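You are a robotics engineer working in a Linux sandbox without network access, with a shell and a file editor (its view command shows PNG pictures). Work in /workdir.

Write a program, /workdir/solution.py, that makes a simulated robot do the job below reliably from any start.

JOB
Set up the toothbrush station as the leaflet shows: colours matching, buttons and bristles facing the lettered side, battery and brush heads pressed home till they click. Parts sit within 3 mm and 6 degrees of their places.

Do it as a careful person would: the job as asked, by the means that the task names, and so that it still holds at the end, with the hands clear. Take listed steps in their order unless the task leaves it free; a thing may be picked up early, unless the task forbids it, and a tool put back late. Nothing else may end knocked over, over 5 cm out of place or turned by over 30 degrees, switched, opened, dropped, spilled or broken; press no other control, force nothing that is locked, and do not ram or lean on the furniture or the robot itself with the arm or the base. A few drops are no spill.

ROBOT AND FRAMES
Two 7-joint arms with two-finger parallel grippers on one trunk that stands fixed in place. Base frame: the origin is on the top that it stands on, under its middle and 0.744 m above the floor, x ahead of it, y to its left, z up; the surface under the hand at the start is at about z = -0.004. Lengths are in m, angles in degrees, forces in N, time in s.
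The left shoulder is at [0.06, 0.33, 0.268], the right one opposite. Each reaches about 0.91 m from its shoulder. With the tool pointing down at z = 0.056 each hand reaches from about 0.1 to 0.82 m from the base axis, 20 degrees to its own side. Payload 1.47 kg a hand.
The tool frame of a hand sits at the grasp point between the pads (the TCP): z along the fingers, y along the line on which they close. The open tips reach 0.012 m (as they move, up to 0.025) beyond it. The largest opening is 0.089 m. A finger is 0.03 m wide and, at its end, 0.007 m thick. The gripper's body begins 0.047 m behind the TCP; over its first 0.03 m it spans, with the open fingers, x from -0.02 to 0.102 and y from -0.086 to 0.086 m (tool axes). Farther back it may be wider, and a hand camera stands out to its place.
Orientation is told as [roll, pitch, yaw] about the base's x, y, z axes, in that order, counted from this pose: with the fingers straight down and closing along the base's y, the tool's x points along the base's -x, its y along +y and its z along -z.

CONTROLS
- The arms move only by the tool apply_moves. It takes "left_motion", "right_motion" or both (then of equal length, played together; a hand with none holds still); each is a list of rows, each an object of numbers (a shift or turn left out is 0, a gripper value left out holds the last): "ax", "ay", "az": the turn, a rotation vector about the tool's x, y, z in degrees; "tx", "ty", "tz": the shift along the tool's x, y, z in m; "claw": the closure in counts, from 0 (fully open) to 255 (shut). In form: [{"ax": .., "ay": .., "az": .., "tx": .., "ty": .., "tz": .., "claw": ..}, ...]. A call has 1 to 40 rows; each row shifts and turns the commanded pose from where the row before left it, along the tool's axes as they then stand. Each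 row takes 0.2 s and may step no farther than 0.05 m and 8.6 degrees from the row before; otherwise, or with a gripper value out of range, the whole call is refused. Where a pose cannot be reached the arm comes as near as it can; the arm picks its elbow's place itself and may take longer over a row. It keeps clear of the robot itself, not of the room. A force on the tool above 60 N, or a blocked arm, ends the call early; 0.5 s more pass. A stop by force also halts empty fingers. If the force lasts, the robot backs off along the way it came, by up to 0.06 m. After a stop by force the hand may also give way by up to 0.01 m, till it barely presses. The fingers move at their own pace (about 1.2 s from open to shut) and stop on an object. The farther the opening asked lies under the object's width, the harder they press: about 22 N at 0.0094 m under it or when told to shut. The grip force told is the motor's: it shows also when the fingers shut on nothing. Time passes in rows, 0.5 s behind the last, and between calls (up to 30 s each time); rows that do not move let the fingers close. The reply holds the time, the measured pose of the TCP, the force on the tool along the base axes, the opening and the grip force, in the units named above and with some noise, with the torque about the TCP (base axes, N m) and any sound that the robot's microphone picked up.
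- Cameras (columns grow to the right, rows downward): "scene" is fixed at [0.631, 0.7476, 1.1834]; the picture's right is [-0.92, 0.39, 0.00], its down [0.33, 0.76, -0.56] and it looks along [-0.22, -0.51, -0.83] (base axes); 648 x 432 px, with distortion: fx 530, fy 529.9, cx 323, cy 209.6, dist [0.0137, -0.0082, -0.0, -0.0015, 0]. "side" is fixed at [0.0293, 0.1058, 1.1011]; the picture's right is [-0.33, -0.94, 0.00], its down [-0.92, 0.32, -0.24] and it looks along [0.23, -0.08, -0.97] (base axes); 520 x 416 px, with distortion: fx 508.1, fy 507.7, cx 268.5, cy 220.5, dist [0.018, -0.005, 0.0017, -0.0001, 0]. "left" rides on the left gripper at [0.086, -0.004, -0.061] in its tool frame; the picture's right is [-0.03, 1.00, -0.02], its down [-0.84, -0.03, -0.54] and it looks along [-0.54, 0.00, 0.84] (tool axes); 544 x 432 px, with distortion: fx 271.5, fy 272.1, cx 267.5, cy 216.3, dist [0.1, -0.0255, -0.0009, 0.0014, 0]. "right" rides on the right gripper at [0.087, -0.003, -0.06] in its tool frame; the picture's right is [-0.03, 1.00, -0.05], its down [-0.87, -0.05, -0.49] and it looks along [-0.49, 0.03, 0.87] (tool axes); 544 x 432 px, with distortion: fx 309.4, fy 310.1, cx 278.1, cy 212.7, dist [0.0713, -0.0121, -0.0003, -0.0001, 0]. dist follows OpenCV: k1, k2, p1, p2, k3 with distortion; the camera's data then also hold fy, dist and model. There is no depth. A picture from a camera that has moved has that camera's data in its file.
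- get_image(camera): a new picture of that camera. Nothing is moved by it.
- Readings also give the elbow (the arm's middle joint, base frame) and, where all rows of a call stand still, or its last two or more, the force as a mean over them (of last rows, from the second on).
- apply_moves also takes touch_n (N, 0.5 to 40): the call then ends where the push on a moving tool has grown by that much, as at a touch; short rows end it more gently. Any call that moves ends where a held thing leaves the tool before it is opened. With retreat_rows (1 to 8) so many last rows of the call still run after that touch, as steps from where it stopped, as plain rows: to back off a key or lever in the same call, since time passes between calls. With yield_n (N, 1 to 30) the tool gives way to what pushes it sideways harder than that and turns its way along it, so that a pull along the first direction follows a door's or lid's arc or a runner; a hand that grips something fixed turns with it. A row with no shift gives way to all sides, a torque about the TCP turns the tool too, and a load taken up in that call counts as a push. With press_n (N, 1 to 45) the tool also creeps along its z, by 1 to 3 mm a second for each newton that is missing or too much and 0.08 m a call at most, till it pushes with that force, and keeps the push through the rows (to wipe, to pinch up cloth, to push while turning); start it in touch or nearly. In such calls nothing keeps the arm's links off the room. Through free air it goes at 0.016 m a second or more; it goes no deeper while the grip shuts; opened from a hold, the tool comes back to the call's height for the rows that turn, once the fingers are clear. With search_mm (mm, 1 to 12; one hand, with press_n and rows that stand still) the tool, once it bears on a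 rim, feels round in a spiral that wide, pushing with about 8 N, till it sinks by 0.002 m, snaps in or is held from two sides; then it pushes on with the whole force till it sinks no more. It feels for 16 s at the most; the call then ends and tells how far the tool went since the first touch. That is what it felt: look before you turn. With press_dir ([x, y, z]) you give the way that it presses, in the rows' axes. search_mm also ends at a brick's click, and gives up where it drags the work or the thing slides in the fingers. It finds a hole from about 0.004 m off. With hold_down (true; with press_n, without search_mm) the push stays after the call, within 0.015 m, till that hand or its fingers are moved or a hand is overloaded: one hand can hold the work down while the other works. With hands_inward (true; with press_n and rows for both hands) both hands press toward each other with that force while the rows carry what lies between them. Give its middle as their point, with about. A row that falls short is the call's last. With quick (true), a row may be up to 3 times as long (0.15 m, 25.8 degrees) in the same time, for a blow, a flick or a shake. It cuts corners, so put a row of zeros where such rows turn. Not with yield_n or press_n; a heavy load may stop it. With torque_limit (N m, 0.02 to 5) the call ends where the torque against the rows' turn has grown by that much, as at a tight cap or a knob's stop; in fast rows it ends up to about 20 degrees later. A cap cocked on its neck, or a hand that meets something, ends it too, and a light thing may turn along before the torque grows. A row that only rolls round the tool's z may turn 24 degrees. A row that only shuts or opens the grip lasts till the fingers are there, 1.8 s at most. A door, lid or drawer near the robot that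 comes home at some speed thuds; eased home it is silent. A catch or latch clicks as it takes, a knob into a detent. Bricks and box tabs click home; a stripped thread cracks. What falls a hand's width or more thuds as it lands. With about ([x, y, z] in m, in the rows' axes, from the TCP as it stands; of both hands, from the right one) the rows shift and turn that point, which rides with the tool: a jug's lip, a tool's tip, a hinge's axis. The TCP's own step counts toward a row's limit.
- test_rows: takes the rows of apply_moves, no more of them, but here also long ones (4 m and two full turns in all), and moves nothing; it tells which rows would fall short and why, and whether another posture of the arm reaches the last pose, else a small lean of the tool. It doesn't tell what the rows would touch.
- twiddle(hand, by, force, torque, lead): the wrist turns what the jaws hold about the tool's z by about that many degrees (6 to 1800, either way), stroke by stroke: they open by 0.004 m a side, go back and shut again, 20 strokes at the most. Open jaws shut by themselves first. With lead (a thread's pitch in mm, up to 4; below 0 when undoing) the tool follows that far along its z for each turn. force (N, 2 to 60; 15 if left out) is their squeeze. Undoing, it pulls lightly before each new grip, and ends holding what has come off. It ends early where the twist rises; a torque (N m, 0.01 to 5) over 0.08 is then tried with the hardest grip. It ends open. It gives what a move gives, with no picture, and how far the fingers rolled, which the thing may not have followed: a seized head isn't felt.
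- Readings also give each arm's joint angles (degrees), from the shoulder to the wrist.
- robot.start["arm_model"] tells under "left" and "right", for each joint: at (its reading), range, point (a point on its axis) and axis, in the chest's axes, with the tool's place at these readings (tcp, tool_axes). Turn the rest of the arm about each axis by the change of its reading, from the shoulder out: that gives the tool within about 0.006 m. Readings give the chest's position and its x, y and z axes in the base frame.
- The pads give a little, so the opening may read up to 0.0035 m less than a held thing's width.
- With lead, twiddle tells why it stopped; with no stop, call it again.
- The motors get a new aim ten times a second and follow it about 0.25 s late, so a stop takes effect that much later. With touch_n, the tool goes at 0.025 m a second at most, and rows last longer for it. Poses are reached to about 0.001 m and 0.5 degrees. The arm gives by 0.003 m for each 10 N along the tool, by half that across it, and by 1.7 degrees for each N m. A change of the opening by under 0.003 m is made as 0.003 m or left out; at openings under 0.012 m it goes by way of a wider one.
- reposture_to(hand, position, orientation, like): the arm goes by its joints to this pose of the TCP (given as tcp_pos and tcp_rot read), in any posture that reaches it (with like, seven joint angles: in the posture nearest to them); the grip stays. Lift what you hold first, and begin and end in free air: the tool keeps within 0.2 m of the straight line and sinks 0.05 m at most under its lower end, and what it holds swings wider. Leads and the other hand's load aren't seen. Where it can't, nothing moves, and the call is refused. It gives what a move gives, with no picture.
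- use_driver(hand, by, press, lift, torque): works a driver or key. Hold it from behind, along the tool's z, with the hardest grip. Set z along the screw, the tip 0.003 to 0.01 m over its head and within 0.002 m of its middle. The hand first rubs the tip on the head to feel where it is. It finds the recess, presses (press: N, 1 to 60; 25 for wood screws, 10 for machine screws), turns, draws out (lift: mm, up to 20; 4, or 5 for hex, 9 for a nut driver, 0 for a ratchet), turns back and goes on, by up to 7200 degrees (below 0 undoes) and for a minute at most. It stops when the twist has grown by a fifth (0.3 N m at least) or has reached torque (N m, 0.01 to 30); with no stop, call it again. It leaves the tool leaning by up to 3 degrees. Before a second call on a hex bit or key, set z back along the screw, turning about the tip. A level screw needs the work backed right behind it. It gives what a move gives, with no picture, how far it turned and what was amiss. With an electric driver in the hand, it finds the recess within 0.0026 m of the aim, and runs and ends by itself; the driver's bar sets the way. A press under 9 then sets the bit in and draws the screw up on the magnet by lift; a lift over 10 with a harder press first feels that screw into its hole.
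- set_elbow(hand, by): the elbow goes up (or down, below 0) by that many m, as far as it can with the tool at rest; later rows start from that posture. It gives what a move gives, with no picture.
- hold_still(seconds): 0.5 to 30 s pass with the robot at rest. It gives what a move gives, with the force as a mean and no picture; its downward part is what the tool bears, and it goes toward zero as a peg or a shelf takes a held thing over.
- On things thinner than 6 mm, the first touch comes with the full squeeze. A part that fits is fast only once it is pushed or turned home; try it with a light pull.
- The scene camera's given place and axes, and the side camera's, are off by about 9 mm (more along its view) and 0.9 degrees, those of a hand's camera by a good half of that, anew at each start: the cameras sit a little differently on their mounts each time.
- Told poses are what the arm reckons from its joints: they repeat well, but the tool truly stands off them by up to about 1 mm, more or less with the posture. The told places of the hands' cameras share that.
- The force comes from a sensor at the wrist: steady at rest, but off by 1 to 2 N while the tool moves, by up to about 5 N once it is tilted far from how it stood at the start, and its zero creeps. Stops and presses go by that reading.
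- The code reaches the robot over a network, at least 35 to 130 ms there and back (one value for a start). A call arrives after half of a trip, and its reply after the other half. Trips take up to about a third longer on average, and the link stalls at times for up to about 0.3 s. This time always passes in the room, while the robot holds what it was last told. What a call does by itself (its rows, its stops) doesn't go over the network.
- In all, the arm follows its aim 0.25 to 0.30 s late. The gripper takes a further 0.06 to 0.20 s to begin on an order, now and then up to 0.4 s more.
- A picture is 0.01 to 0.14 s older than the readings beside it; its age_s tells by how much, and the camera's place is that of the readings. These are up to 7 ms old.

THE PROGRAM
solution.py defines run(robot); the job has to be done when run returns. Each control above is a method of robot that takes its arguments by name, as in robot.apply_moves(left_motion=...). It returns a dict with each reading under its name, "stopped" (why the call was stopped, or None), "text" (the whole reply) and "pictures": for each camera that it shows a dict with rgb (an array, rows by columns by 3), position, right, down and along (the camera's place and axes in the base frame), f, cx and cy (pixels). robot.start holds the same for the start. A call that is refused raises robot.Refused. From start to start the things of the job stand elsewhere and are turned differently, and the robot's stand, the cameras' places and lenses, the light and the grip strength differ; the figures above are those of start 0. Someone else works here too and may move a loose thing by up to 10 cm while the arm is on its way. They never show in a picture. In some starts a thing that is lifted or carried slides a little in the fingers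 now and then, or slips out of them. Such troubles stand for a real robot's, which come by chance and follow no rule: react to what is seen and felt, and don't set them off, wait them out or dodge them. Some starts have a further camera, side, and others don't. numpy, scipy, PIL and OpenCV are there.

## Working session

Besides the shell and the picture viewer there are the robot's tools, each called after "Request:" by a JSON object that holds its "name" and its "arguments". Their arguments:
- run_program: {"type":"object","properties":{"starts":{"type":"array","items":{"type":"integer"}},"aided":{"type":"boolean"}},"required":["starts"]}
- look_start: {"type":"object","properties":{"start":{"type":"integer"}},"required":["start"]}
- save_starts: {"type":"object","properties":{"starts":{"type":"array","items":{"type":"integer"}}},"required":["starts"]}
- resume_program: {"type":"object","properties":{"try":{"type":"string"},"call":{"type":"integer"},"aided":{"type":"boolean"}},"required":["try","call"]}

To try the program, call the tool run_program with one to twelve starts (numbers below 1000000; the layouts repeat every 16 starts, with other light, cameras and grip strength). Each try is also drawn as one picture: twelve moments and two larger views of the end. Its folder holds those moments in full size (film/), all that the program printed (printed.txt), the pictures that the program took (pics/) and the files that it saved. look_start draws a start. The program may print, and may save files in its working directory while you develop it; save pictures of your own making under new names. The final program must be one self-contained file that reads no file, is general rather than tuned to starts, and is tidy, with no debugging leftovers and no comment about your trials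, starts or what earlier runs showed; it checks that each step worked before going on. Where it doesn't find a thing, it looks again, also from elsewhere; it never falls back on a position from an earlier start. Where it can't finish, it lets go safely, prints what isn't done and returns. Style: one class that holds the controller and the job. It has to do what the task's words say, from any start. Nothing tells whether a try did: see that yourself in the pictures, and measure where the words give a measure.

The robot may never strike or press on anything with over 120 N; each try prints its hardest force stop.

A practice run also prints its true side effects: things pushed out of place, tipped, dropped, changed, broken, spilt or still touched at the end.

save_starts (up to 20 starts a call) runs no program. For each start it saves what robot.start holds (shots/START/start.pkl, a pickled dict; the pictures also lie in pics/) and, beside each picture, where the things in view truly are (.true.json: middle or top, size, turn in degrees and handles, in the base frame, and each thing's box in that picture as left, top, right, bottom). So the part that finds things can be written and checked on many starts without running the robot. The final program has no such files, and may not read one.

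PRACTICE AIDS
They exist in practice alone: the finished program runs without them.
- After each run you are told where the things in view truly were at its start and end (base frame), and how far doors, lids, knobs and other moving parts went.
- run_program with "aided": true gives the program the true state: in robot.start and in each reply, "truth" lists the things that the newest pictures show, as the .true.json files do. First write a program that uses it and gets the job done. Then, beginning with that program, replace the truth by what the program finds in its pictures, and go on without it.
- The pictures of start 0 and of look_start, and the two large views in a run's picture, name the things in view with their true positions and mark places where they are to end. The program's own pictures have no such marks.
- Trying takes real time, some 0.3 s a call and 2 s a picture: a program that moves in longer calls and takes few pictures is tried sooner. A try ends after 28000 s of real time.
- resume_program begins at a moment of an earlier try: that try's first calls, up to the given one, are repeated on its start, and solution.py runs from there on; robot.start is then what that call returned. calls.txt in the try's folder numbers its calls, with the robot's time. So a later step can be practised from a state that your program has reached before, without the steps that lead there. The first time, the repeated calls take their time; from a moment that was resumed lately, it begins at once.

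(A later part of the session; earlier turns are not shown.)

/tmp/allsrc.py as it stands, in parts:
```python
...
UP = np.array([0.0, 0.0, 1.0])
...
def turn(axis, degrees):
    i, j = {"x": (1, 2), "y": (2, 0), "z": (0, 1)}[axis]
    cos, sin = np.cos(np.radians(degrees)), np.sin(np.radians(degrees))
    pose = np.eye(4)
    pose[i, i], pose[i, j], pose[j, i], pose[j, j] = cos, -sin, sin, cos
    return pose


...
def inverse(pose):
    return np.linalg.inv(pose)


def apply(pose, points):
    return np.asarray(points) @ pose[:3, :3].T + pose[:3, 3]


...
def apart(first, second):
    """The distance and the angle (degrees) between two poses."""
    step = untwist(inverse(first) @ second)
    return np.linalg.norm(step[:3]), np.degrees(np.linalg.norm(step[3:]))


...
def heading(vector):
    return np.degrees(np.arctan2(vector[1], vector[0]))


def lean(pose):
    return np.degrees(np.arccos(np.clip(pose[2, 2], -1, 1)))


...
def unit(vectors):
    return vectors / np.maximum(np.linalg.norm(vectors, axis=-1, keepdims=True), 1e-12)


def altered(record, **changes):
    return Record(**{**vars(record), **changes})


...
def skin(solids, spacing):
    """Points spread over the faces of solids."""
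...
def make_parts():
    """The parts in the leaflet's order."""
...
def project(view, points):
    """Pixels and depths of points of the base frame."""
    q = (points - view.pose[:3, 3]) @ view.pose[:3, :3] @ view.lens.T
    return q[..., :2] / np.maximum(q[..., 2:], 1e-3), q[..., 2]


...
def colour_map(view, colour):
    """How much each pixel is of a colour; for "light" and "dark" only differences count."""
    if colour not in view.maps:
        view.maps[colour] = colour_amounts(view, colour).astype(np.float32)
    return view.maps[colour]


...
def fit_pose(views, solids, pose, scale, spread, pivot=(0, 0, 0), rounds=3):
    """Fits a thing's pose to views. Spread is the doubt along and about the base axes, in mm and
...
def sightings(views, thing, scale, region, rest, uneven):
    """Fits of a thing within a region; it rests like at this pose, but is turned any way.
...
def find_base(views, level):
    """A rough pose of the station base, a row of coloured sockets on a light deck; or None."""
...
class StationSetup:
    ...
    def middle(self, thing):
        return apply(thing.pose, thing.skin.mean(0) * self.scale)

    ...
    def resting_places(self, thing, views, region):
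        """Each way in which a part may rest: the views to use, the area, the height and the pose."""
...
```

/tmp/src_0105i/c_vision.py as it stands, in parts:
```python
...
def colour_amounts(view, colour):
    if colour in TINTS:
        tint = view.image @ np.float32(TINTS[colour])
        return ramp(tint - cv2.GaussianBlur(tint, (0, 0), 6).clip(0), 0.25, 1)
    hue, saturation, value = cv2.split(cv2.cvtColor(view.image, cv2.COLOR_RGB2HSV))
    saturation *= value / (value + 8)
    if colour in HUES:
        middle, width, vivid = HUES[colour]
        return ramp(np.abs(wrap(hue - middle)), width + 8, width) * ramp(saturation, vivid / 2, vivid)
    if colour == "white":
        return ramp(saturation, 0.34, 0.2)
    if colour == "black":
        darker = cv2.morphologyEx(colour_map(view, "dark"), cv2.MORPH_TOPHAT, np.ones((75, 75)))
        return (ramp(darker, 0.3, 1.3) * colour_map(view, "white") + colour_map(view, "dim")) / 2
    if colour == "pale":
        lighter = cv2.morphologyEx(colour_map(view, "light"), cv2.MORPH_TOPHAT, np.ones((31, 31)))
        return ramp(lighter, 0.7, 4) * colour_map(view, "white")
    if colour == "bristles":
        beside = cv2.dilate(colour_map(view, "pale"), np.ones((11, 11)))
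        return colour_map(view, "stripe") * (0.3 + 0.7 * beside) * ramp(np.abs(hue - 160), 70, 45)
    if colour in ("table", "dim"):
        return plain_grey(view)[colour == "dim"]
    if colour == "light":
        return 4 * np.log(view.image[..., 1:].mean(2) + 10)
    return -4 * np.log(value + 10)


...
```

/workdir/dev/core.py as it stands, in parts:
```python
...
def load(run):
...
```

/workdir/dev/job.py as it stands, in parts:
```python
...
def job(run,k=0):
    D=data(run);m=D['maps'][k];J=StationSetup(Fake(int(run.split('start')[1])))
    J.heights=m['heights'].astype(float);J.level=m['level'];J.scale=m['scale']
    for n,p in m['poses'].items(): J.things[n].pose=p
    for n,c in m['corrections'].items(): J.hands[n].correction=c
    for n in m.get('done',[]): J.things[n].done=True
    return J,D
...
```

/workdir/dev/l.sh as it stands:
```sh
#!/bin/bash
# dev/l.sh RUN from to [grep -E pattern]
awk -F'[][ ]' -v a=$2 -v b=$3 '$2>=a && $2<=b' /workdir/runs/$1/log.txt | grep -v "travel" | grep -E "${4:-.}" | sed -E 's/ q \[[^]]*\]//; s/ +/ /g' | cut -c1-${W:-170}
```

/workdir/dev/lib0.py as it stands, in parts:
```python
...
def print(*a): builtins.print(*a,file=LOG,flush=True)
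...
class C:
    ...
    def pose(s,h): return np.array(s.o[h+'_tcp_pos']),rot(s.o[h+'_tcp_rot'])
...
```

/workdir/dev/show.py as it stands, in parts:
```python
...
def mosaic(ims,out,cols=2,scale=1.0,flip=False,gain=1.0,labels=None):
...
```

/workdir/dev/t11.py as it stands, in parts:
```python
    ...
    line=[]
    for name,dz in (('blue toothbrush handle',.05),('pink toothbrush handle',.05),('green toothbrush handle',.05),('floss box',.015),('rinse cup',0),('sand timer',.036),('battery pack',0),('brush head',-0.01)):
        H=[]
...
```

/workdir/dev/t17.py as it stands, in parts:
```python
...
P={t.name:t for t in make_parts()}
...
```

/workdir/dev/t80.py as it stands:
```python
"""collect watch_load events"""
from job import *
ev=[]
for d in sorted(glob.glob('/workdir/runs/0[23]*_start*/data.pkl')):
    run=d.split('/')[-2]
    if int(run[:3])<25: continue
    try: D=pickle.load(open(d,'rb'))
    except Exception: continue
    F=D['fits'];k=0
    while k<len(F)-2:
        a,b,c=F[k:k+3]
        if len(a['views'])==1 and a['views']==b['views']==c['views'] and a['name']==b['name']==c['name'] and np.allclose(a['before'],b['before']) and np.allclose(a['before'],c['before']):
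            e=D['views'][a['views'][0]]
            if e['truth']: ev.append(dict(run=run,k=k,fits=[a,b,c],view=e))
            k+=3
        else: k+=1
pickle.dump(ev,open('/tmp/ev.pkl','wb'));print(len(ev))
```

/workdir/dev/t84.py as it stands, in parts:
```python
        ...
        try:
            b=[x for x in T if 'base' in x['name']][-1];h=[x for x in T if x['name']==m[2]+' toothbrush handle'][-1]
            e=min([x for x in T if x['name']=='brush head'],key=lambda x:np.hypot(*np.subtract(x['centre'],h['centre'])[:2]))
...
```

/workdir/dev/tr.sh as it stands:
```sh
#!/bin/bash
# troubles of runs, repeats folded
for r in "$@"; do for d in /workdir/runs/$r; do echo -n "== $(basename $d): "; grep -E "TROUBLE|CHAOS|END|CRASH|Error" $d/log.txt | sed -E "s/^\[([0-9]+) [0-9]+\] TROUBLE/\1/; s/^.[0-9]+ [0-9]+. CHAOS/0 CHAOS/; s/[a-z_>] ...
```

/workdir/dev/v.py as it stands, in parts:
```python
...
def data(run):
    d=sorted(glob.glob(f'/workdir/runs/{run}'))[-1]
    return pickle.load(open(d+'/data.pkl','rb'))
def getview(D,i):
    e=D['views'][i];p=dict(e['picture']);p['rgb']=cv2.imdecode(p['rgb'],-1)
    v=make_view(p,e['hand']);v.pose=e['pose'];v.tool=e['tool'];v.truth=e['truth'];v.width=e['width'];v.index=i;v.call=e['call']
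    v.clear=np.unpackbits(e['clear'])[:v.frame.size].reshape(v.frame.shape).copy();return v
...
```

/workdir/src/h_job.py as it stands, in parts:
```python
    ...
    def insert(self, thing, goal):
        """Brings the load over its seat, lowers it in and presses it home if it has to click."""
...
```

```bash
cd /workdir && dev/tr.sh '039_*' | cut -c1-420; grep -n "green collar" runs/039_start110/log.txt | sed -E 's/ +/ /g' | cut -c1-170 | head -42
```

```text
== 039_start106:  | 239 battery slipped  | 322 battery slid in fingers  | 324 battery slipped (x2) | 880 green handle slid in fingers  | [1331 2109] END real 1902 cpu 403 
== 039_start107:  | 273 arm does not reach its goal take>seize>travel | [897 1280] END real 1268 cpu 227 
== 039_start109:  | 559 STOP take>seize>go | [903 1403] END real 1329 cpu 235 
== 039_start110:  | 401 floss moved take>seize | 473 floss does not go in insert | 539 floss slipped (x2) | 1059 green collar moved take>seize(x4) | 1154 green collar is not in sight locate(x24) | [3355 4393] END real 3524 cpu 658 
== 039_start64:  | [875 1191] END real 1164 cpu 195 
== 039_start65:  | 632 pink collar moved take>seize | [980 1379] END real 1292 cpu 221 
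== 039_start66:  | 638 green collar moved take>seize | [963 1373] END real 1292 cpu 189 
== 039_start67:  | 296 floss slipped  | [1078 1520] END real 1489 cpu 303 
79:[68 82] search green collar [0, 1, 2, 3, 4, 5, 6, 7, 8, 9, 10, 11, 12, 13] 0.74 [ 0.4309 0.1193 -0.0059] yaw 0.0 lean 0.0
121:[115 173] search green collar [20, 21] 0.74 None
133:[124 189] search green collar [22, 23] 0.74 None
154:[140 220] fit 11 green collar [24, 25] q 0.60 sh 2.00 d [-1. 1.6 -0. ] [ 0. 0. -0.] [ 0.4299 0.121 -0.0059] yaw -0.0 lean 0.0
174:[157 255] search green collar [26, 27] 0.74 None
189:[172 290] search green collar [28, 29] 0.88 [ 0.4315 0.1199 -0.0095] yaw 0.0 lean 0.0
593:[524 829] fit 99 green collar [72, 73] q 0.69 sh 0.68 d [-1.5 -1.2 -0. ] [ 0. -0. 0.] [ 0.43 0.1187 -0.0095] yaw 0.0 lean 0.0
716:[662 1014] fit 119 green collar [93, 94, 95, 96] q 0.74 sh 1.83 d [-1.8 -1.3 -0. ] [ 0. -0. 0.] [ 0.4297 0.1187 -0.0095] yaw 0.0 lean 0.0
759:[707 1067] fit 129 green collar [102, 103, 104, 105] q 0.67 sh 2.00 d [-3.1 -0.6 -0. ] [0. 0. 0.] [ 0.4284 0.1193 -0.0095] yaw 0.0 lean 0.0
839:[780 1189] fit 145 green collar [114, 115] q 0.70 sh 1.00 d [-1.6 -0.5 -0. ] [0. 0. 0.] [ 0.4299 0.1194 -0.0095] yaw 0.0 lean 0.0
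946:[872 1317] fit 168 green collar [126, 127] q 0.69 sh 2.00 d [ 0.2 -0.3 0. ] [ 0. -0. 0.] [ 0.4317 0.1196 -0.0095] yaw 0.0 lean 0.0
1006:[923 1394] fit 184 green collar [134, 135] q 0.64 sh 2.00 d [0. 0. 0.] [ 0. -0. -0.] [ 0.4315 0.12 -0.0095] yaw 0.0 lean 0.0
1100:[1004 1523] fit 205 green collar [146, 147] q 0.00 sh 0.00 d [0. 0. 0.] [0. 0. 0.] [ 0.4315 0.1199 -0.0095] yaw 0.0 lean 0.0
1156:[1051 1588] search green collar [153, 154] 1.46 [ 0.4308 0.12 -0.0095] yaw -0.0 lean 0.0
1160:[1054 1594] PLAN green collar cost 0.6 pitch 0 spin 135 open 0.036 [ 0.217 -0.1427 0.1392] yaw -41.8 lean 0.0
1165:[1059 1601] fit 220 green collar [155] q 0.29 sh 1.00 d [ 1.3 0.7 -0. ] [-0. 0. -0.] [ 0.4322 0.1207 -0.0095] yaw -0.0 lean 0.0
1166:[1059 1601] TROUBLE the green collar is no longer where it was attempt>step>move_on>take>seize
1175:[1071 1611] search green collar [156, 157] 0.99 [ 0.4316 0.1198 -0.0095] yaw 0.0 lean 0.0
1178:[1074 1617] PLAN green collar cost 0.6 pitch 0 spin 135 open 0.036 [ 0.217 -0.1427 0.1392] yaw -41.8 lean 0.0
1182:[1079 1621] fit 221 green collar [158] q 0.29 sh 1.00 d [ 0.3 1.6 -0. ] [-0. 0. 0.] [ 0.432 0.1214 -0.0095] yaw 0.0 lean 0.0
1183:[1079 1621] TROUBLE the green collar is no longer where it was attempt>step>move_on>take>seize
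1192:[1091 1631] search green collar [159, 160] 0.9 [ 0.4318 0.1204 -0.0095] yaw 0.0 lean 0.0
1195:[1094 1638] PLAN green collar cost 0.6 pitch 0 spin 135 open 0.036 [ 0.217 -0.1427 0.1392] yaw -41.8 lean 0.0
1199:[1099 1641] fit 222 green collar [161] q 0.28 sh 1.00 d [ 0.5 0.8 -0. ] [-0. 0. 0.] [ 0.4323 0.1212 -0.0095] yaw 0.0 lean 0.0
1200:[1099 1641] TROUBLE the green collar is no longer where it was attempt>step>move_on>take>seize
1209:[1111 1651] search green collar [162, 163] 0.9 [ 0.4316 0.1204 -0.0095] yaw 0.0 lean 0.0
1212:[1114 1657] PLAN green collar cost 0.6 pitch 0 spin 135 open 0.036 [ 0.217 -0.1427 0.1392] yaw -41.8 lean 0.0
1216:[1119 1662] fit 223 green collar [164] q 0.25 sh 1.00 d [ 0.5 0.3 -0. ] [-0. 0. 0.] [ 0.4321 0.1208 -0.0095] yaw 0.0 lean 0.0
1217:[1119 1662] TROUBLE the green collar is no longer where it was attempt>step>move_on>take>seize
1248:[1154 1703] search green collar [165, 166, 167, 168, 169, 170, 171, 172] 0.72 None
1249:[1154 1703] TROUBLE the green collar is not in sight attempt>step>move_on>locate
1267:[1178 1740] search green collar [173, 174, 175, 176] 0.72 None
1282:[1199 1767] search green collar [177, 178, 179, 180] 0.72 None
1292:[1215 1783] search green collar [181, 182, 183, 184] 0.72 None
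1319:[1245 1819] search green collar [185, 186, 187, 188, 189, 190, 191, 192] 0.72 None
1320:[1245 1819] TROUBLE the green collar is not in sight attempt>step>move_on>locate
1342:[1273 1854] search green collar [193, 194, 195, 196] 0.72 None
1355:[1292 1871] search green collar [197, 198, 199, 200] 0.72 None
1366:[1309 1890] search green collar [201, 202, 203, 204] 0.72 None
1393:[1339 1928] search green collar [205, 206, 207, 208, 209, 210, 211, 212] 0.72 None
1394:[1339 1928] TROUBLE the green collar is not in sight attempt>step>move_on>locate
1416:[1367 1965] search green collar [213, 214, 215, 216] 0.72 None
```

```bash
cd /workdir && sed -n 1,150p src/d_search.py
```

```text
# ---------------------------------------------------------------- finding things

DOUBT = 0.3  # a sighting is sure when it scores so much more than it must
CELL = 0.0025
CORNER = np.array([0.0, -0.7])
GROUND = CORNER + CELL * np.stack(np.meshgrid(np.arange(340), np.arange(560)), -1)
PLATES = (np.abs(np.abs(GROUND) - (0.06, 0.33)) < 0.09).all(2)  # under the arms' pedestals
TABLE = ((np.linalg.norm(np.abs(GROUND) - (0.06, 0.33), axis=2) > 0.07)
         & (np.linalg.norm(GROUND, axis=2) > 0.055)
         & (np.abs(GROUND[..., 1]) < np.minimum(0.42 + GROUND[..., 0], 0.64)))


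def sweep(views, colour, z):
    """A colour's amount in each view over the ground grid on the level z, and where it is seen."""
    grid = np.array([[CELL, 0, CORNER[0]], [0, CELL, CORNER[1]], [0, 0, z], [0, 0, 1]])
    size, flags = GROUND.shape[1::-1], cv2.INTER_LINEAR | cv2.WARP_INVERSE_MAP
    for view in views:
        warp = view.lens @ inverse(view.pose)[:3] @ grid
        ahead = GROUND @ view.pose[:2, 2] + (z * UP - view.pose[:3, 3]) @ view.pose[:3, 2] > 0.03
        seen = (cv2.warpPerspective(view.clear, warp, size, flags=flags) * ahead).astype(np.float32)
        yield cv2.warpPerspective(colour_map(view, colour), warp, size, flags=flags) * seen, seen


def footprint(points, margin):
    """The cells of the ground grid that lie within a margin of points."""
    cells = np.rint((points[:, :2] - CORNER) / CELL).astype(int)
    cells = cells[((cells >= 0) & (cells < GROUND.shape[1::-1])).all(1)]
    mask = np.zeros(GROUND.shape[:2], bool)
    mask[cells[:, 1], cells[:, 0]] = True
    return gaps(mask) <= margin


def gaps(mask):
    """For each cell of the ground grid, the distance to the nearest cell of a mask."""
    return cv2.distanceTransform((~mask).astype(np.uint8), cv2.DIST_L2, 5) * CELL


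def peaks(votes, least, region, count):
    """The cells in a region where votes over the ground grid are highest."""
    cells = np.argwhere((votes == ndimage.maximum_filter(votes, 9)) & (votes > least) & region)
    return sorted(map(tuple, cells), key=lambda cell: -votes[cell])[:count]


def spots(views, colour, size, region, z, count):
    """The places where the views agree best on a blob of this colour and size, with their votes."""
    total, weight = 0.0, 0.7
    for amount, seen in sweep(views, colour, z):
        inner, outer = (cv2.blur(amount, (width, width)) / (cv2.blur(seen, (width, width)) + 1e-3)
                        for width in (int(0.8 * size / CELL) | 1, int(3 * size / CELL) | 1))
        total, weight = total + np.sqrt(np.clip(inner - outer, 0, 1)) * seen, weight + seen
    votes = cv2.GaussianBlur(total / weight, (0, 0), 0.2 * size / CELL)
    return [(GROUND[cell], votes[cell]) for cell in peaks(votes, 0.12, region, count)]


def line_mean(cells, yaw, near, far):
    """The mean of a grid's cells along a line, from near to far on both sides of each cell."""
    half = int(far / CELL) + 1
    kernel = np.zeros((2 * half + 1, 2 * half + 1), np.float32)
    line = around(np.radians([[yaw], [yaw + 180]]), np.linspace(near, far, 60), 0)
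    np.add.at(kernel, tuple(np.rint(half + line / CELL).astype(int).T[1::-1]), 1)
    return cv2.filter2D(np.float32(cells), -1, kernel / kernel.sum())


def streaks(views, length, region, z):
    """The places, votes and headings of the best slim white streaks of this length."""
    shown = [(np.where(seen > 0.99, light, np.nan), white)
             for (light, seen), (white, _) in zip(sweep(views, "light", z), sweep(views, "white", z))]
    votes = []
    for yaw in range(0, 180, 10):
        across, ridges = around(np.radians(yaw + 90), 0.008 / CELL, 0)[:2], []
        for light, white in shown:
            beside = (cv2.warpAffine(light, np.c_[np.eye(2), side * across], light.shape[::-1]) for side in (-1, 1))
            ridges.append(white * np.clip((light - np.maximum(*beside)) / 0.7, -0.3, 1))
        total, weight = np.nansum(ridges, 0), np.isfinite(ridges).sum(0)
        along, beyond = (line_mean(total, yaw, *span) / (line_mean(weight, yaw, *span) + 0.7)
                         for span in length * np.array([(0, 0.48), (0.55, 0.7)]))
        votes.append(along - beyond.clip(0))
    yaws, votes = 10 * np.argmax(votes, 0), np.max(votes, 0)
    return [(GROUND[cell], min(votes[cell], 0.6), yaws[cell]) for cell in peaks(votes, 0.2, region, 4)]


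def in_sight(view, points):
    pixels, depths = project(view, points)
    return (depths > 0.02) & (sample(view.clear, pixels)[0] > 0)


def best_views(views, points, count):
    """The nearest views that show a fair part of some points."""
    showing = [view for view in views if in_sight(view, points).mean() > 0.3]
    return sorted(showing, key=lambda view: np.linalg.norm(view.pose[:3, 3] - points.mean(0)))[:count]


def mark_evidence(views, thing, pose, scale):
    """Above zero where a thing's mark shows at this pose, below zero where it is missed."""
    if thing.mark is None:
        return 0.0
    colour, points, normal = thing.mark
    total = 0.0
    for view, spin in itertools.product(views, {0, 180} & set(thing.twins)):
        face = pose @ turn("z", spin)
        places = apply(face, points * scale)
        facing = unit(view.pose[:3, 3] - places[0]) @ face[:3, :3] @ normal
        if facing > 0.2 and in_sight(view, places).all():
            amounts = sample(colour_map(view, colour), project(view, places)[0])
            total += facing * (np.percentile(amounts, 92 if colour in TINTS else 40) - 0.25)
    return total / max(len(views), 1)


def faced(views, thing, pose, scale):
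    """A pose that is rolled so that the thing's panel, if it has one, lies where its colour is missing."""
    for solid in (solid for solid in thing.solids if solid.form == "panel"):
        angles, votes = np.radians(np.arange(-90, 270, 2)), 0.0
        rings = apply(pose, around(angles, solid.r - MM, solid.z[1] + MM * np.c_[[-20, -7, 6]]) * scale)
        for view in views:
            facing = np.cos(angles - np.radians(heading(apply(inverse(pose), view.pose[:3, 3]))))
            low, high, above = sample(colour_map(view, solid.colour), project(view, rings)[0])
            votes += ramp(facing, 0.2, 0.7) * in_sight(view, rings).all(0) * (above - 2 * np.maximum(low, high))
        scores = (ndimage.uniform_filter1d(votes, int(np.degrees(solid.angle)) | 1, mode="wrap")
                  + 0.1 * ndimage.gaussian_filter1d(votes, 25, mode="wrap"))
        pose = pose @ turn("z", 2 * scores.argmax())
    return pose


def right_way_up(views, thing, fit, scale):
    """Of a fit and its upside-down twin, the one that the outline and the thing's mark speak for."""
    if lean(fit.pose) < 45 and not (thing.mark and thing.mark[2][2]):
        return fit
    twin = fit.pose @ shift(z=thing.length * scale) @ turn("y", 180)
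    twin = fit_pose(views, thing.solids, faced(views, thing, twin, scale), scale, (1.5, 1.5, 0, 0, 0, 1))
    return max(fit, twin, key=lambda fit: fit.quality + 4 * mark_evidence(views, thing, fit.pose, scale))


def guesses(views, thing, scale, region, rest):
    """For each place where a thing may rest: a point of it there, its vote and rough poses."""
    lying, yaws = lean(rest) > 45, range(0, 360, 30)
    if abs(rest[2, 2]) > 0.5:
        yaws = yaws[:1] if thing.spins == ALL_ROUND else yaws[:12 // len(thing.twins)]
    for colour, point in thing.beacons:
        beacon = apply(rest, point * scale)
        pose = shift(*-beacon[:2]) @ rest
        if colour != "white":
            size = 7 * MM if colour == "bristles" else thing.girth * scale
            count = 4 if colour in HUES else 3 if colour == "bristles" and lying else 8
            for spot, vote in spots(views, colour, size, region, beacon[2], count):
                yield point * scale, vote, [shift(*spot) @ turn("z", yaw) @ pose for yaw in yaws]
        elif lying:
            plain = [altered(view, clear=view.clear * view.plain) for view in views]
            for spot, vote, yaw in streaks(plain, thing.length * scale, region, beacon[2]):
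                yield point * scale, vote, [shift(*spot) @ turn("z", yaw + end) @ pose @ shift(z=along)
                                            for end in (-90, 90) for along in (-0.008, 0, 0.008)]
```

```bash
cd /workdir && sed -n 150,182p src/d_search.py; python - <<'E'
import sys; sys.path.insert(0,'dev')
from job import *
D=data('039_start110');ims=[];lab=[]
for i in (153,155,156,159,160,164,166,170):
    v=getview(D,i);px,d=project(v,np.array([.431,.12,-.005]));x,y=px.astype(int);r=int(.025/d*v.lens[0,0])
    if not(r<x<544-r and r<y<432-r): continue
    im=v.image[y-r:y+r,x-r:x+r];g=colour_map(v,'green')[y-r:y+r,x-r:x+r]
    h=cv2.cvtColor(im,cv2.COLOR_RGB2HSV);m=h[...,1]>np.percentile(h[...,1],90);print(i,'collar',np.median(im[m],0),np.median(h[m],0),'table',np.median(im[~m],0))
    ims+=[cv2.resize(np.clip(im*2,0,255).astype('uint8'),(240,240),interpolation=0),cv2.resize(np.dstack([g*255]*3).astype('uint8'),(240,240),interpolation=0)];lab+=[i,i]
mosaic(ims,'/workdir/viz/v.png',cols=6,labels=lab)
E
```

```text
                                            for end in (-90, 90) for along in (-0.008, 0, 0.008)]


def sightings(views, thing, scale, region, rest, uneven):
    """Fits of a thing within a region; it rests like at this pose, but is turned any way.

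    Where the thing or the ground is uneven, it may lie aslant.
    """
    variants = [np.eye(4), *(thing.variants if lean(rest) > 45 or thing.spins == SQUARE else ())]
    for pivot, vote, poses in guesses(views, thing, scale, region, rest):
        slack, turning = 2 + 100 * thing.girth * scale, len(poses) > 1 or len(thing.twins) == 1
        spread = np.array([slack, slack, 0, 0, 0, 12 * turning])
        near = best_views(views, apply(poses[0], thing.skin[::7] * scale if uneven else [pivot]), 5)
        best = best_fit(fit_pose(near[:3], thing.solids, pose, scale, spread, pivot, rounds=1) for pose in poses)
        start = faced(near, thing, best.pose, scale)
        fit = best_fit(fit_pose(near, thing.solids, start @ variant, scale, spread / 2, pivot)
                       for variant in (variants if best.quality > 0.25 else variants[:1]))
        if uneven and fit.quality > 0.25:
            aslant = best_fit(fit_pose(near, thing.solids, start, scale, (2, 2, 4, 7, 7, 3), pivot)
                              for start in (fit.pose, raised(fit.pose, 0.006)))
            fit = aslant if aslant.quality > fit.quality + 0.12 else fit
        yield altered(right_way_up(near, thing, fit, scale), vote=vote)


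def find_base(views, level):
    """A rough pose of the station base, a row of coloured sockets on a light deck; or None."""
    light, seen = np.sum(list(sweep(views, "light", level + DECK * MM)), axis=0)
    best, most = None, -np.inf
    for (first, _), (middle, _), (last, _) in itertools.product(
            *(spots(views, colour, 0.04, True, level + 0.035, 60) for colour in SOCKETS)):
        error = np.linalg.norm(middle - (first + last) / 2) + abs(np.linalg.norm(last - first) - 0.115)
        if error < 0.03:
            pose = (shift(*(first + middle + last) / 3, level) @ turn("z", heading(last - first))
153 collar [44.8339 83.9447 57.2006] [138.3078   0.5004  83.9447] table [78.9088 79.5251 78.9894]
155 collar [19.9613 36.0762 21.2406] [131.9816   0.4167  36.0762] table [86.9746 88.2201 89.1637]
156 collar [42.0981 71.4043 48.8104] [135.7991   0.3799  71.4043] table [107.313  107.3548 107.9827]
159 collar [35.6111 63.0142 42.7893] [134.7081   0.3909  63.0142] table [ 99.3691  99.5508 100.1615]
160 collar [38.3847 70.377  46.9866] [136.1633   0.4325  70.377 ] table [93.8886 94.5786 94.1529]
164 collar [19.4884 35.0158 21.9405] [131.15     0.4057  35.0158] table [88.3238 89.3729 90.4521]
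166 collar [36.8543 63.7708 49.8799] [147.4515   0.4035  63.7708] table [ 89.6914  93.5599 101.1554]
```

View /workdir/viz/v.png

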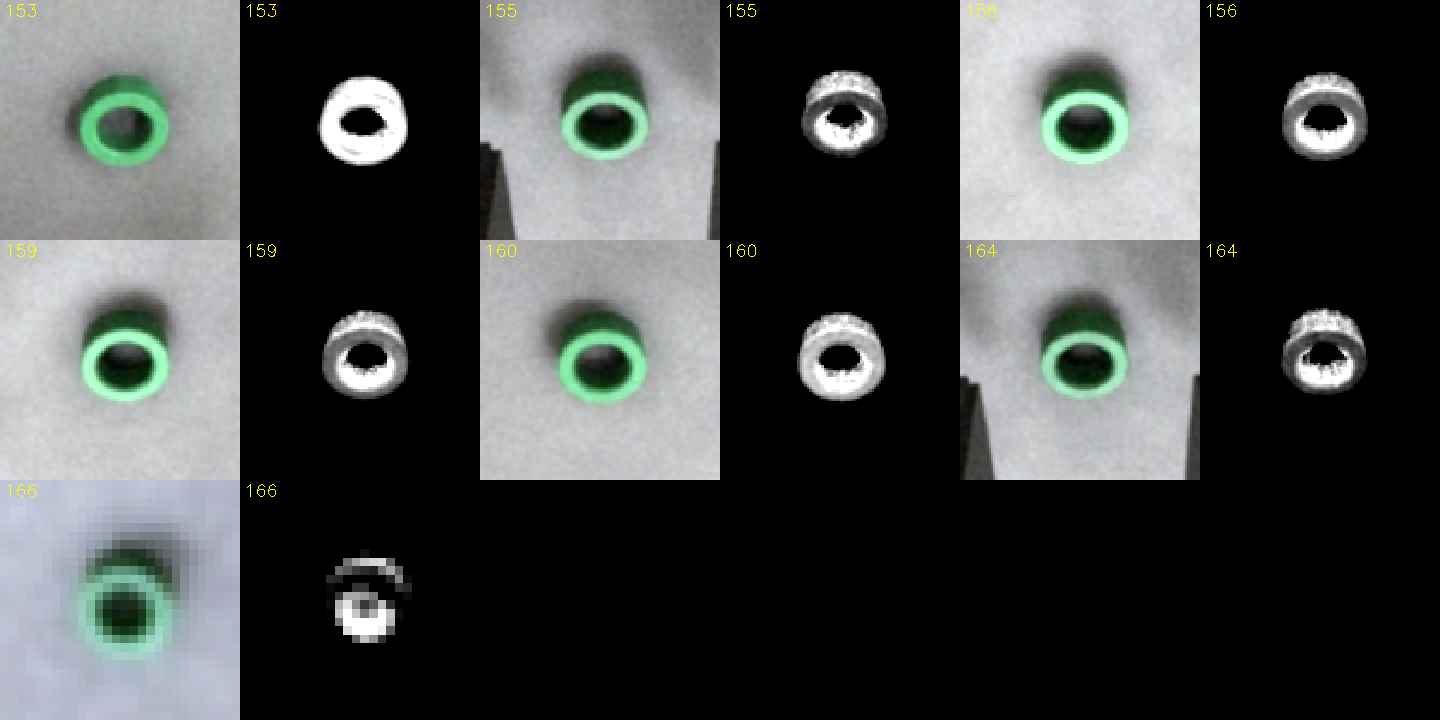

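```bash
cd /workdir && sed -i 's|ramp(saturation, vivid / 2, vivid)|ramp(saturation / vivid, *RAMP)|' src/c_vision.py && cat > dev/t85.py <<'E'
"""true and false merits of the first search, for a saturation ramp"""
from job import *
core.note=lambda *a:None
core.RAMP=tuple(map(float,sys.argv[1:3]));out=[]
NAME={'timer':'sand timer','floss':'floss box','cup':'rinse cup'}
for d in sorted(glob.glob('/workdir/runs/03[4569]_start*')):
    run=d.split('/')[-1];J,D=job(run,0);vs=[getview(D,i) for i in range(14)];T={x['name']:x for v in vs for x in v.truth or []}
    b=find_base(vs[:8],0);out.append((run,'base',float(b is not None and apart(b,J.base.pose)[0]<.03),0))
    for t in J.parts:
        n=NAME.get(t.name,t.name.replace('handle','toothbrush handle').replace('collar','brush collar'))
        if n not in T: continue
        good=bad=0
        for seen,area,lift,rest in J.resting_places(t,vs,True):
            if lean(rest)>45 and t.name!='floss': continue
            for f in sightings(seen,t,J.scale,area,rest,False):
                m=f.quality+f.vote
                if np.hypot(*(J.middle(altered(t,pose=f.pose))-T[n]['centre'])[:2])<.012:
                    if m>good: good,best=m,f.pose
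                else: bad=max(bad,m)
        if good: t.pose=best
        out.append((run,t.name,good,bad))
pickle.dump(out,open(f'/tmp/ramp_{sys.argv[1]}_{sys.argv[2]}.pkl','wb'))
for n in dict.fromkeys(o[1] for o in out):
    a=np.array([o[2:] for o in out if o[1]==n]);print(f'{n:14}',len(a),'true',np.percentile(a[:,0],[0,10,50]).round(2),'false',np.percentile(a[:,1],[50,90,100]).round(2),'margin',np.sort(a[:,0]-a[:,1])[:3].round(2))
E
export OMP_NUM_THREADS=1 OPENBLAS_NUM_THREADS=1; (python dev/t85.py 0.5 1 > /tmp/r1.txt 2>&1 &  python dev/t85.py 0.3 0.85 > /tmp/r2.txt 2>&1; wait); cat /tmp/r1.txt /tmp/r2.txt
```

```text
base           32 true [1. 1. 1.] false [0. 0. 0.] margin [1. 1. 1.]
timer          32 true [0.   0.78 1.  ] false [0.44 0.71 0.79] margin [-0.79 -0.74  0.24]
floss          32 true [0.61 0.91 1.12] false [0.31 0.86 1.02] margin [-0.23 -0.14  0.  ]
cup            32 true [1.05 1.15 1.28] false [0.61 0.71 0.8 ] margin [0.4  0.41 0.46]
blue handle    32 true [0.   0.89 1.05] false [0.59 0.69 0.85] margin [-0.73  0.21  0.22]
pink handle    32 true [0.73 0.84 1.06] false [0.4  0.67 0.77] margin [0.23 0.33 0.33]
green handle   32 true [0.   0.77 0.94] false [0.25 0.46 0.65] margin [-0.65  0.44  0.45]
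blue collar    32 true [0.   0.72 0.9 ] false [0.59 0.7  0.82] margin [-0.58 -0.17  0.03]
pink collar    32 true [0.68 0.72 0.87] false [0.38 0.63 0.72] margin [0.02 0.08 0.12]
green collar   32 true [0.44 0.64 0.81] false [0.29 0.42 0.57] margin [0.24 0.25 0.25]
base           32 true [1. 1. 1.] false [0. 0. 0.] margin [1. 1. 1.]
timer          32 true [0.   0.82 1.01] false [0.45 0.71 0.86] margin [-0.86 -0.76  0.26]
floss          32 true [0.67 0.93 1.17] false [0.49 0.89 1.07] margin [-0.39 -0.25  0.15]
cup            32 true [1.1  1.18 1.3 ] false [0.7  0.8  0.86] margin [0.36 0.37 0.4 ]
blue handle    32 true [0.79 0.91 1.07] false [0.58 0.69 0.83] margin [0.19 0.25 0.29]
pink handle    32 true [0.77 0.84 1.07] false [0.41 0.68 0.74] margin [0.32 0.37 0.39]
green handle   32 true [0.83 0.87 1.01] false [0.29 0.47 0.62] margin [0.26 0.47 0.53]
blue collar    32 true [0.   0.72 0.92] false [0.61 0.69 0.82] margin [-0.6  -0.15  0.03]
pink collar    32 true [0.7  0.72 0.87] false [0.4  0.67 0.69] margin [0.05 0.08 0.16]
green collar   32 true [0.46 0.7  0.88] false [0.29 0.4  0.56] margin [0.26 0.3  0.3 ]
```

```bash
cd /workdir && W=230 dev/l.sh 039_start109 550 561 | cut -c1-230; echo; W=200 dev/l.sh 039_start110 440 473 "GAP|fit|PLAN|truth floss|gripped"; grep -n "60 N" runs/039_start110/log.txt | head -1 | cut -c1-330
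```

```text
[550 902] . apply l 1 [0.3004, 0.4428, 0.1088] [-0.1, -22.0, 124.5] F [0.2, 0.6, -0.1] w 0.0352 
[552 902] PLAN pink collar cost 6.1 pitch -15 spin 30 open 0.035 [0.1651 0.0245 0.1366] yaw -53.5 lean 0.0
[555 905] . apply l 4 [0.2941, 0.4364, 0.0644] [-0.1, -15.1, 120.2] F [0.5, 0.7, -0.1] w 0.0352 
[556 908] . apply l 2 {'touch_n': 6} [0.2598, 0.4913, 0.0419] [-0.1, -15.0, 120.2] F [0.5, 0.5, -0.1] w 0.0348 
[557 908] truth parts bin [0.605, 0.639, 0.058] -84.0 0
[557 908] fit 116 pink collar [82] q 0.82 sh 1.00 d [ 0.2 -0.2 -0. ] [-0. -0. -0.] [ 0.2617 0.489 -0.0092] yaw -0.0 lean 0.0
[559 910] . apply l 2 {'touch_n': 6} [0.2601, 0.4918, 0.0305] [-0.1, -15.1, 120.2] F [0.4, 0.3, -0.1] w 0.0348 {'stopped': "stopped in row 2 (left hand): TOUCH"}
[559 910] TROUBLE the hand was stopped on its way attempt>step>move_on>take>seize>go
[559 910] STATE
[560 912] . apply l 1 [0.2601, 0.4918, 0.0304] [-0.1, -15.1, 119.7] F [0.4, 0.5, -0.1] w 0.0468 

[441 712] truth floss box [0.244, -0.078, 0.054] -178.0 1
[441 712] fit 75 floss [63] q 0.33 sh 0.56 d [-0. -0.1 -0. ] [-0. -0. -0.] [ 0.2469 -0.0777 0.0339] yaw -177.8 lean 0.3
[441 712] fit 76 floss [63] q 0.63 sh 0.60 d [-3.3 -0.5 0.6] [ 0. -5.4 0. ] [ 0.2437 -0.0781 0.0346] yaw -177.8 lean 5.6
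[441 712] fit 77 floss [63] q 0.22 sh 0.35 d [-4.3 0.2 0. ] [-0. -0. 0.] [ 0.2426 -0.0774 0.0339] yaw -177.8 lean 0.3
[441 712] fit 78 base [63] q 0.51 sh 0.46 d [-0.1 -0.1 0. ] [-0. -0. 0.] [ 0.2061 -0.1211 -0.0095] yaw 2.5 lean 0.0
[443 715] GAP floss (0, 0) 15.6
[445 718] GAP floss (-1.3, 0) 15.8
[447 720] GAP floss (1.3, 0) 15.6
[449 723] GAP floss (0, -1.2) 15.4
[451 725] GAP floss (0, 1.2) 18.4
[453 726] fit 79 floss [64] q 0.59 sh 0.60 d [-0.2 -0.3 0. ] [ 0. -0. -0.] [ 0.2464 -0.0774 0.0335] yaw -177.8 lean 0.4
[453 726] fit 80 floss [64] q 0.61 sh 0.59 d [-0.6 -0.3 3.9] [-0. -1.1 -0. ] [ 0.246 -0.0774 0.0374] yaw -177.8 lean 1.3
[453 726] fit 81 floss [64] q 0.57 sh 0.60 d [-0.2 -0.3 0. ] [ 0. -0. -0.] [ 0.2464 -0.0774 0.0335] yaw -177.8 lean 0.4
[453 726] fit 82 base [64] q 0.50 sh 0.43 d [ 0.6 -0.5 0. ] [-0. -0. 0.1] [ 0.2067 -0.1216 -0.0095] yaw 2.6 lean 0.0
[455 728] GAP floss (0, 0) 15.5
[457 731] GAP floss (-1.2, -1.1) 16.0
[459 734] GAP floss (1.2, 1.1) 15.5
[461 736] GAP floss (-1.2, 1.1) 18.3
[463 739] GAP floss (1.2, -1.1) 15.7
[465 741] GAP floss (-2.6, 0) 15.9
[467 745] GAP floss (2.6, 0) 6.9
[469 746] truth floss box [0.246, -0.077, 0.054] -177.0 4
[469 746] fit 83 floss [65] q 0.58 sh 0.60 d [-0.2 -0. 0. ] [ 0. -0. 0.] [ 0.2473 -0.0774 0.0339] yaw -177.4 lean 0.3
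[469 746] fit 84 floss [65] q 0.59 sh 0.59 d [-0.7 0. 4. ] [-0. -1.2 0. ] [ 0.2468 -0.0773 0.0379] yaw -177.4 lean 1.1
[469 746] fit 85 floss [65] q 0.58 sh 0.60 d [-0.3 -0. 0. ] [ 0. -0. 0.] [ 0.2473 -0.0774 0.0339] yaw -177.4 lean 0.3
[469 746] fit 86 base [65] q 0.52 sh 0.42 d [0.1 0.1 0. ] [-0. -0. -0.1] [ 0.2068 -0.1214 -0.0095] yaw 2.5 lean 0.0
[471 748] GAP floss (0, 0) 15.4
[472 754] GAP2 floss [-2.1 1.5 6.7]
315:[290 489]     . apply r 1  [0.1322, -0.0827, 0.0543] [0.1, -14.6, -178.0] F [-1.2, -1.7, 1.6] w 0.0208 q [ 45 -16  23 165  30  41  40] {'stopped': 'stopped in row 1 (right hand): the force on the tool passed its limit at 60 N (the readings are from after the stop);=', 'stops so far': '1, the hardest at 60 N'}
```

```bash
cd /workdir && python dev/t80.py && cat > dev/t86.py <<'E'
from job import *
core.RAMP=(.3,.85)
ev=pickle.load(open('/tmp/ev.pkl','rb'));P={t.name:t for t in make_parts()}
KEY={'battery':'battery','timer':'timer','floss':'floss','cup':'cup','handle':'toothbrush handle','collar':'collar','head':'brush head'}
H=[(1,0,0),(0,4,4),(6,0,0),(0,4,0),(0,4,1.5)];out=[];last=None
for e in ev:
    a=e['fits'][0];t=P[a['name']];kind=a['name'].split()[-1];mid=(t.skin.min(0)+t.skin.max(0))/2*a['scale']
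    first=last is None or (last['run'],last['fits'][0]['name'])!=(e['run'],a['name']) or e['k']-last['k']>4;last=e
    c=apply(a['before'],mid);tr=[x for x in e['view']['truth'] if KEY[kind] in x['name']]
    if not tr or not first: continue
    x=min(tr,key=lambda x:np.linalg.norm(x['centre']-c));yaw=heading(e['view']['tool'][:3,1])-90;F=turn('z',yaw)
    if np.linalg.norm(x['centre']-c)>.04: continue
    v=getview(dict(views=[e['view']]),0);pads=apply(inverse(a['before'])@v.tool,UP*.015);w=altered(v,pose=inverse(F)@v.pose)
    cl=apply(a['before'],t.skin*a['scale']);foot=cl[cl[:,2]<cl[:,2].min()+.002].mean(0);R=[]
    for al,dn,ti in H:
        f=fit_pose([w],t.solids,inverse(F)@a['before'],a['scale'],(al,.7,dn,0,ti,3*(kind=='handle')),pads);p=F@f.pose;s=apply(p@inverse(a['before']),foot)-foot
        R.append(dict(q=f.quality,up=s[2]*1e3,across=1e3*np.linalg.norm(np.cross(s,unit(foot-v.pose[:3,3]))),left=(x['centre']-apply(p,mid))@F[:3,:3]*1e3,tilt=apart(p,a['before'])[1]))
    out.append(dict(run=e['run'],k=e['k'],kind=kind,R=R,tilt=x['tilt'],pitch=round(180-lean(v.tool))))
pickle.dump(out,open('/tmp/ev2.pkl','wb'))
E
python dev/t86.py; cat > dev/t87.py <<'E'
import pickle,numpy as np
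out=pickle.load(open('/tmp/ev2.pkl','rb'));print(len(out))
for hs in ((1,2),(3,2),(4,2)):
    print('--',hs)
    for o in out:
        f=b=o['R'][0]
        for i in hs:
            r=o['R'][i]
            if r['across']>2.4 and r['up']<2 and r['q']>max(f['q']+.13,.3): f=r
        if f is not b: print(o['run'][:3],o['run'][9:],o['k'],o['kind'],o['pitch'],'q %.2f %.2f'%(b['q'],f['q']),b['left'].round().astype(int),'->',f['left'].round().astype(int),'tilt',o['tilt'],round(f['tilt']))
E
python dev/t87.py
```

```text
693
624
-- (1, 2)
025 56 217 head 60 q 0.26 0.57 [ 2  0 -1] -> [2 0 0] tilt 5 4
034 83 71 floss 0 q 0.46 0.91 [ 3  1 -3] -> [1 1 1] tilt 91 0
034 86 81 handle 30 q 0.24 0.46 [ 3  0 -3] -> [3 1 0] tilt 90 0
035 88 41 battery 60 q 0.10 0.53 [-2  1  0] -> [1 1 0] tilt 2 0
035 88 61 timer 36 q 0.06 0.42 [-2 -1 -1] -> [-1 -1  0] tilt 0 3
035 91 26 battery 0 q 0.37 0.54 [17  0  0] -> [16  1  8] tilt 0 3
035 91 83 battery 0 q 0.29 0.43 [11  1  6] -> [11  1 14] tilt 12 1
035 91 140 battery 0 q 0.42 0.58 [-3  1  3] -> [-3  1  3] tilt 9 8
035 94 24 battery 15 q 0.37 0.74 [12  0  1] -> [ 0 -1  1] tilt 0 0
036 101 50 floss 30 q 0.54 0.75 [-1  1 -2] -> [-1  1 -1] tilt 2 3
036 103 40 floss 15 q 0.42 0.65 [ 0  0 -6] -> [0 0 0] tilt 3 0
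039 106 33 battery 30 q 0.54 0.94 [-3  0  1] -> [-1  0  6] tilt 90 9
039 106 77 battery 0 q 0.18 0.70 [ 0  0 -6] -> [ 1  0 -1] tilt 90 1
039 66 22 battery 30 q 0.11 0.71 [-1  0 -3] -> [-1  0  0] tilt 86 5
-- (3, 2)
025 56 217 head 60 q 0.26 0.44 [ 2  0 -1] -> [ 0  0 -1] tilt 5 0
034 83 71 floss 0 q 0.46 0.91 [ 3  1 -3] -> [1 1 1] tilt 91 0
034 86 81 handle 30 q 0.24 0.46 [ 3  0 -3] -> [3 1 0] tilt 90 0
035 88 41 battery 60 q 0.10 0.53 [-2  1  0] -> [1 1 0] tilt 2 0
035 91 26 battery 0 q 0.37 0.51 [17  0  0] -> [16  1  6] tilt 0 0
035 91 83 battery 0 q 0.29 0.47 [11  1  6] -> [1 1 6] tilt 12 0
035 91 140 battery 0 q 0.42 0.62 [-3  1  3] -> [1 0 3] tilt 9 0
035 94 24 battery 15 q 0.37 0.74 [12  0  1] -> [ 0 -1  1] tilt 0 0
036 103 40 floss 15 q 0.42 0.64 [ 0  0 -6] -> [0 0 0] tilt 3 0
039 106 77 battery 0 q 0.18 0.71 [ 0  0 -6] -> [1 0 0] tilt 90 0
039 66 22 battery 30 q 0.11 0.46 [-1  0 -3] -> [ 9  0 -3] tilt 86 0
-- (4, 2)
025 56 217 head 60 q 0.26 0.44 [ 2  0 -1] -> [ 0  0 -1] tilt 5 0
034 83 71 floss 0 q 0.46 0.91 [ 3  1 -3] -> [1 1 1] tilt 91 0
034 86 81 handle 30 q 0.24 0.45 [ 3  0 -3] -> [3 1 0] tilt 90 0
035 88 41 battery 60 q 0.10 0.53 [-2  1  0] -> [1 1 0] tilt 2 0
035 91 26 battery 0 q 0.37 0.50 [17  0  0] -> [16  1  6] tilt 0 0
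035 91 83 battery 0 q 0.29 0.43 [11  1  6] -> [11  1 14] tilt 12 1
035 91 140 battery 0 q 0.42 0.62 [-3  1  3] -> [1 0 3] tilt 9 0
035 94 24 battery 15 q 0.37 0.74 [12  0  1] -> [ 0 -1  1] tilt 0 0
036 103 40 floss 15 q 0.42 0.63 [ 0  0 -6] -> [0 0 0] tilt 3 0
039 106 77 battery 0 q 0.18 0.71 [ 0  0 -6] -> [1 0 0] tilt 90 0
039 66 22 battery 30 q 0.11 0.71 [-1  0 -3] -> [-1  0  0] tilt 86 5
```

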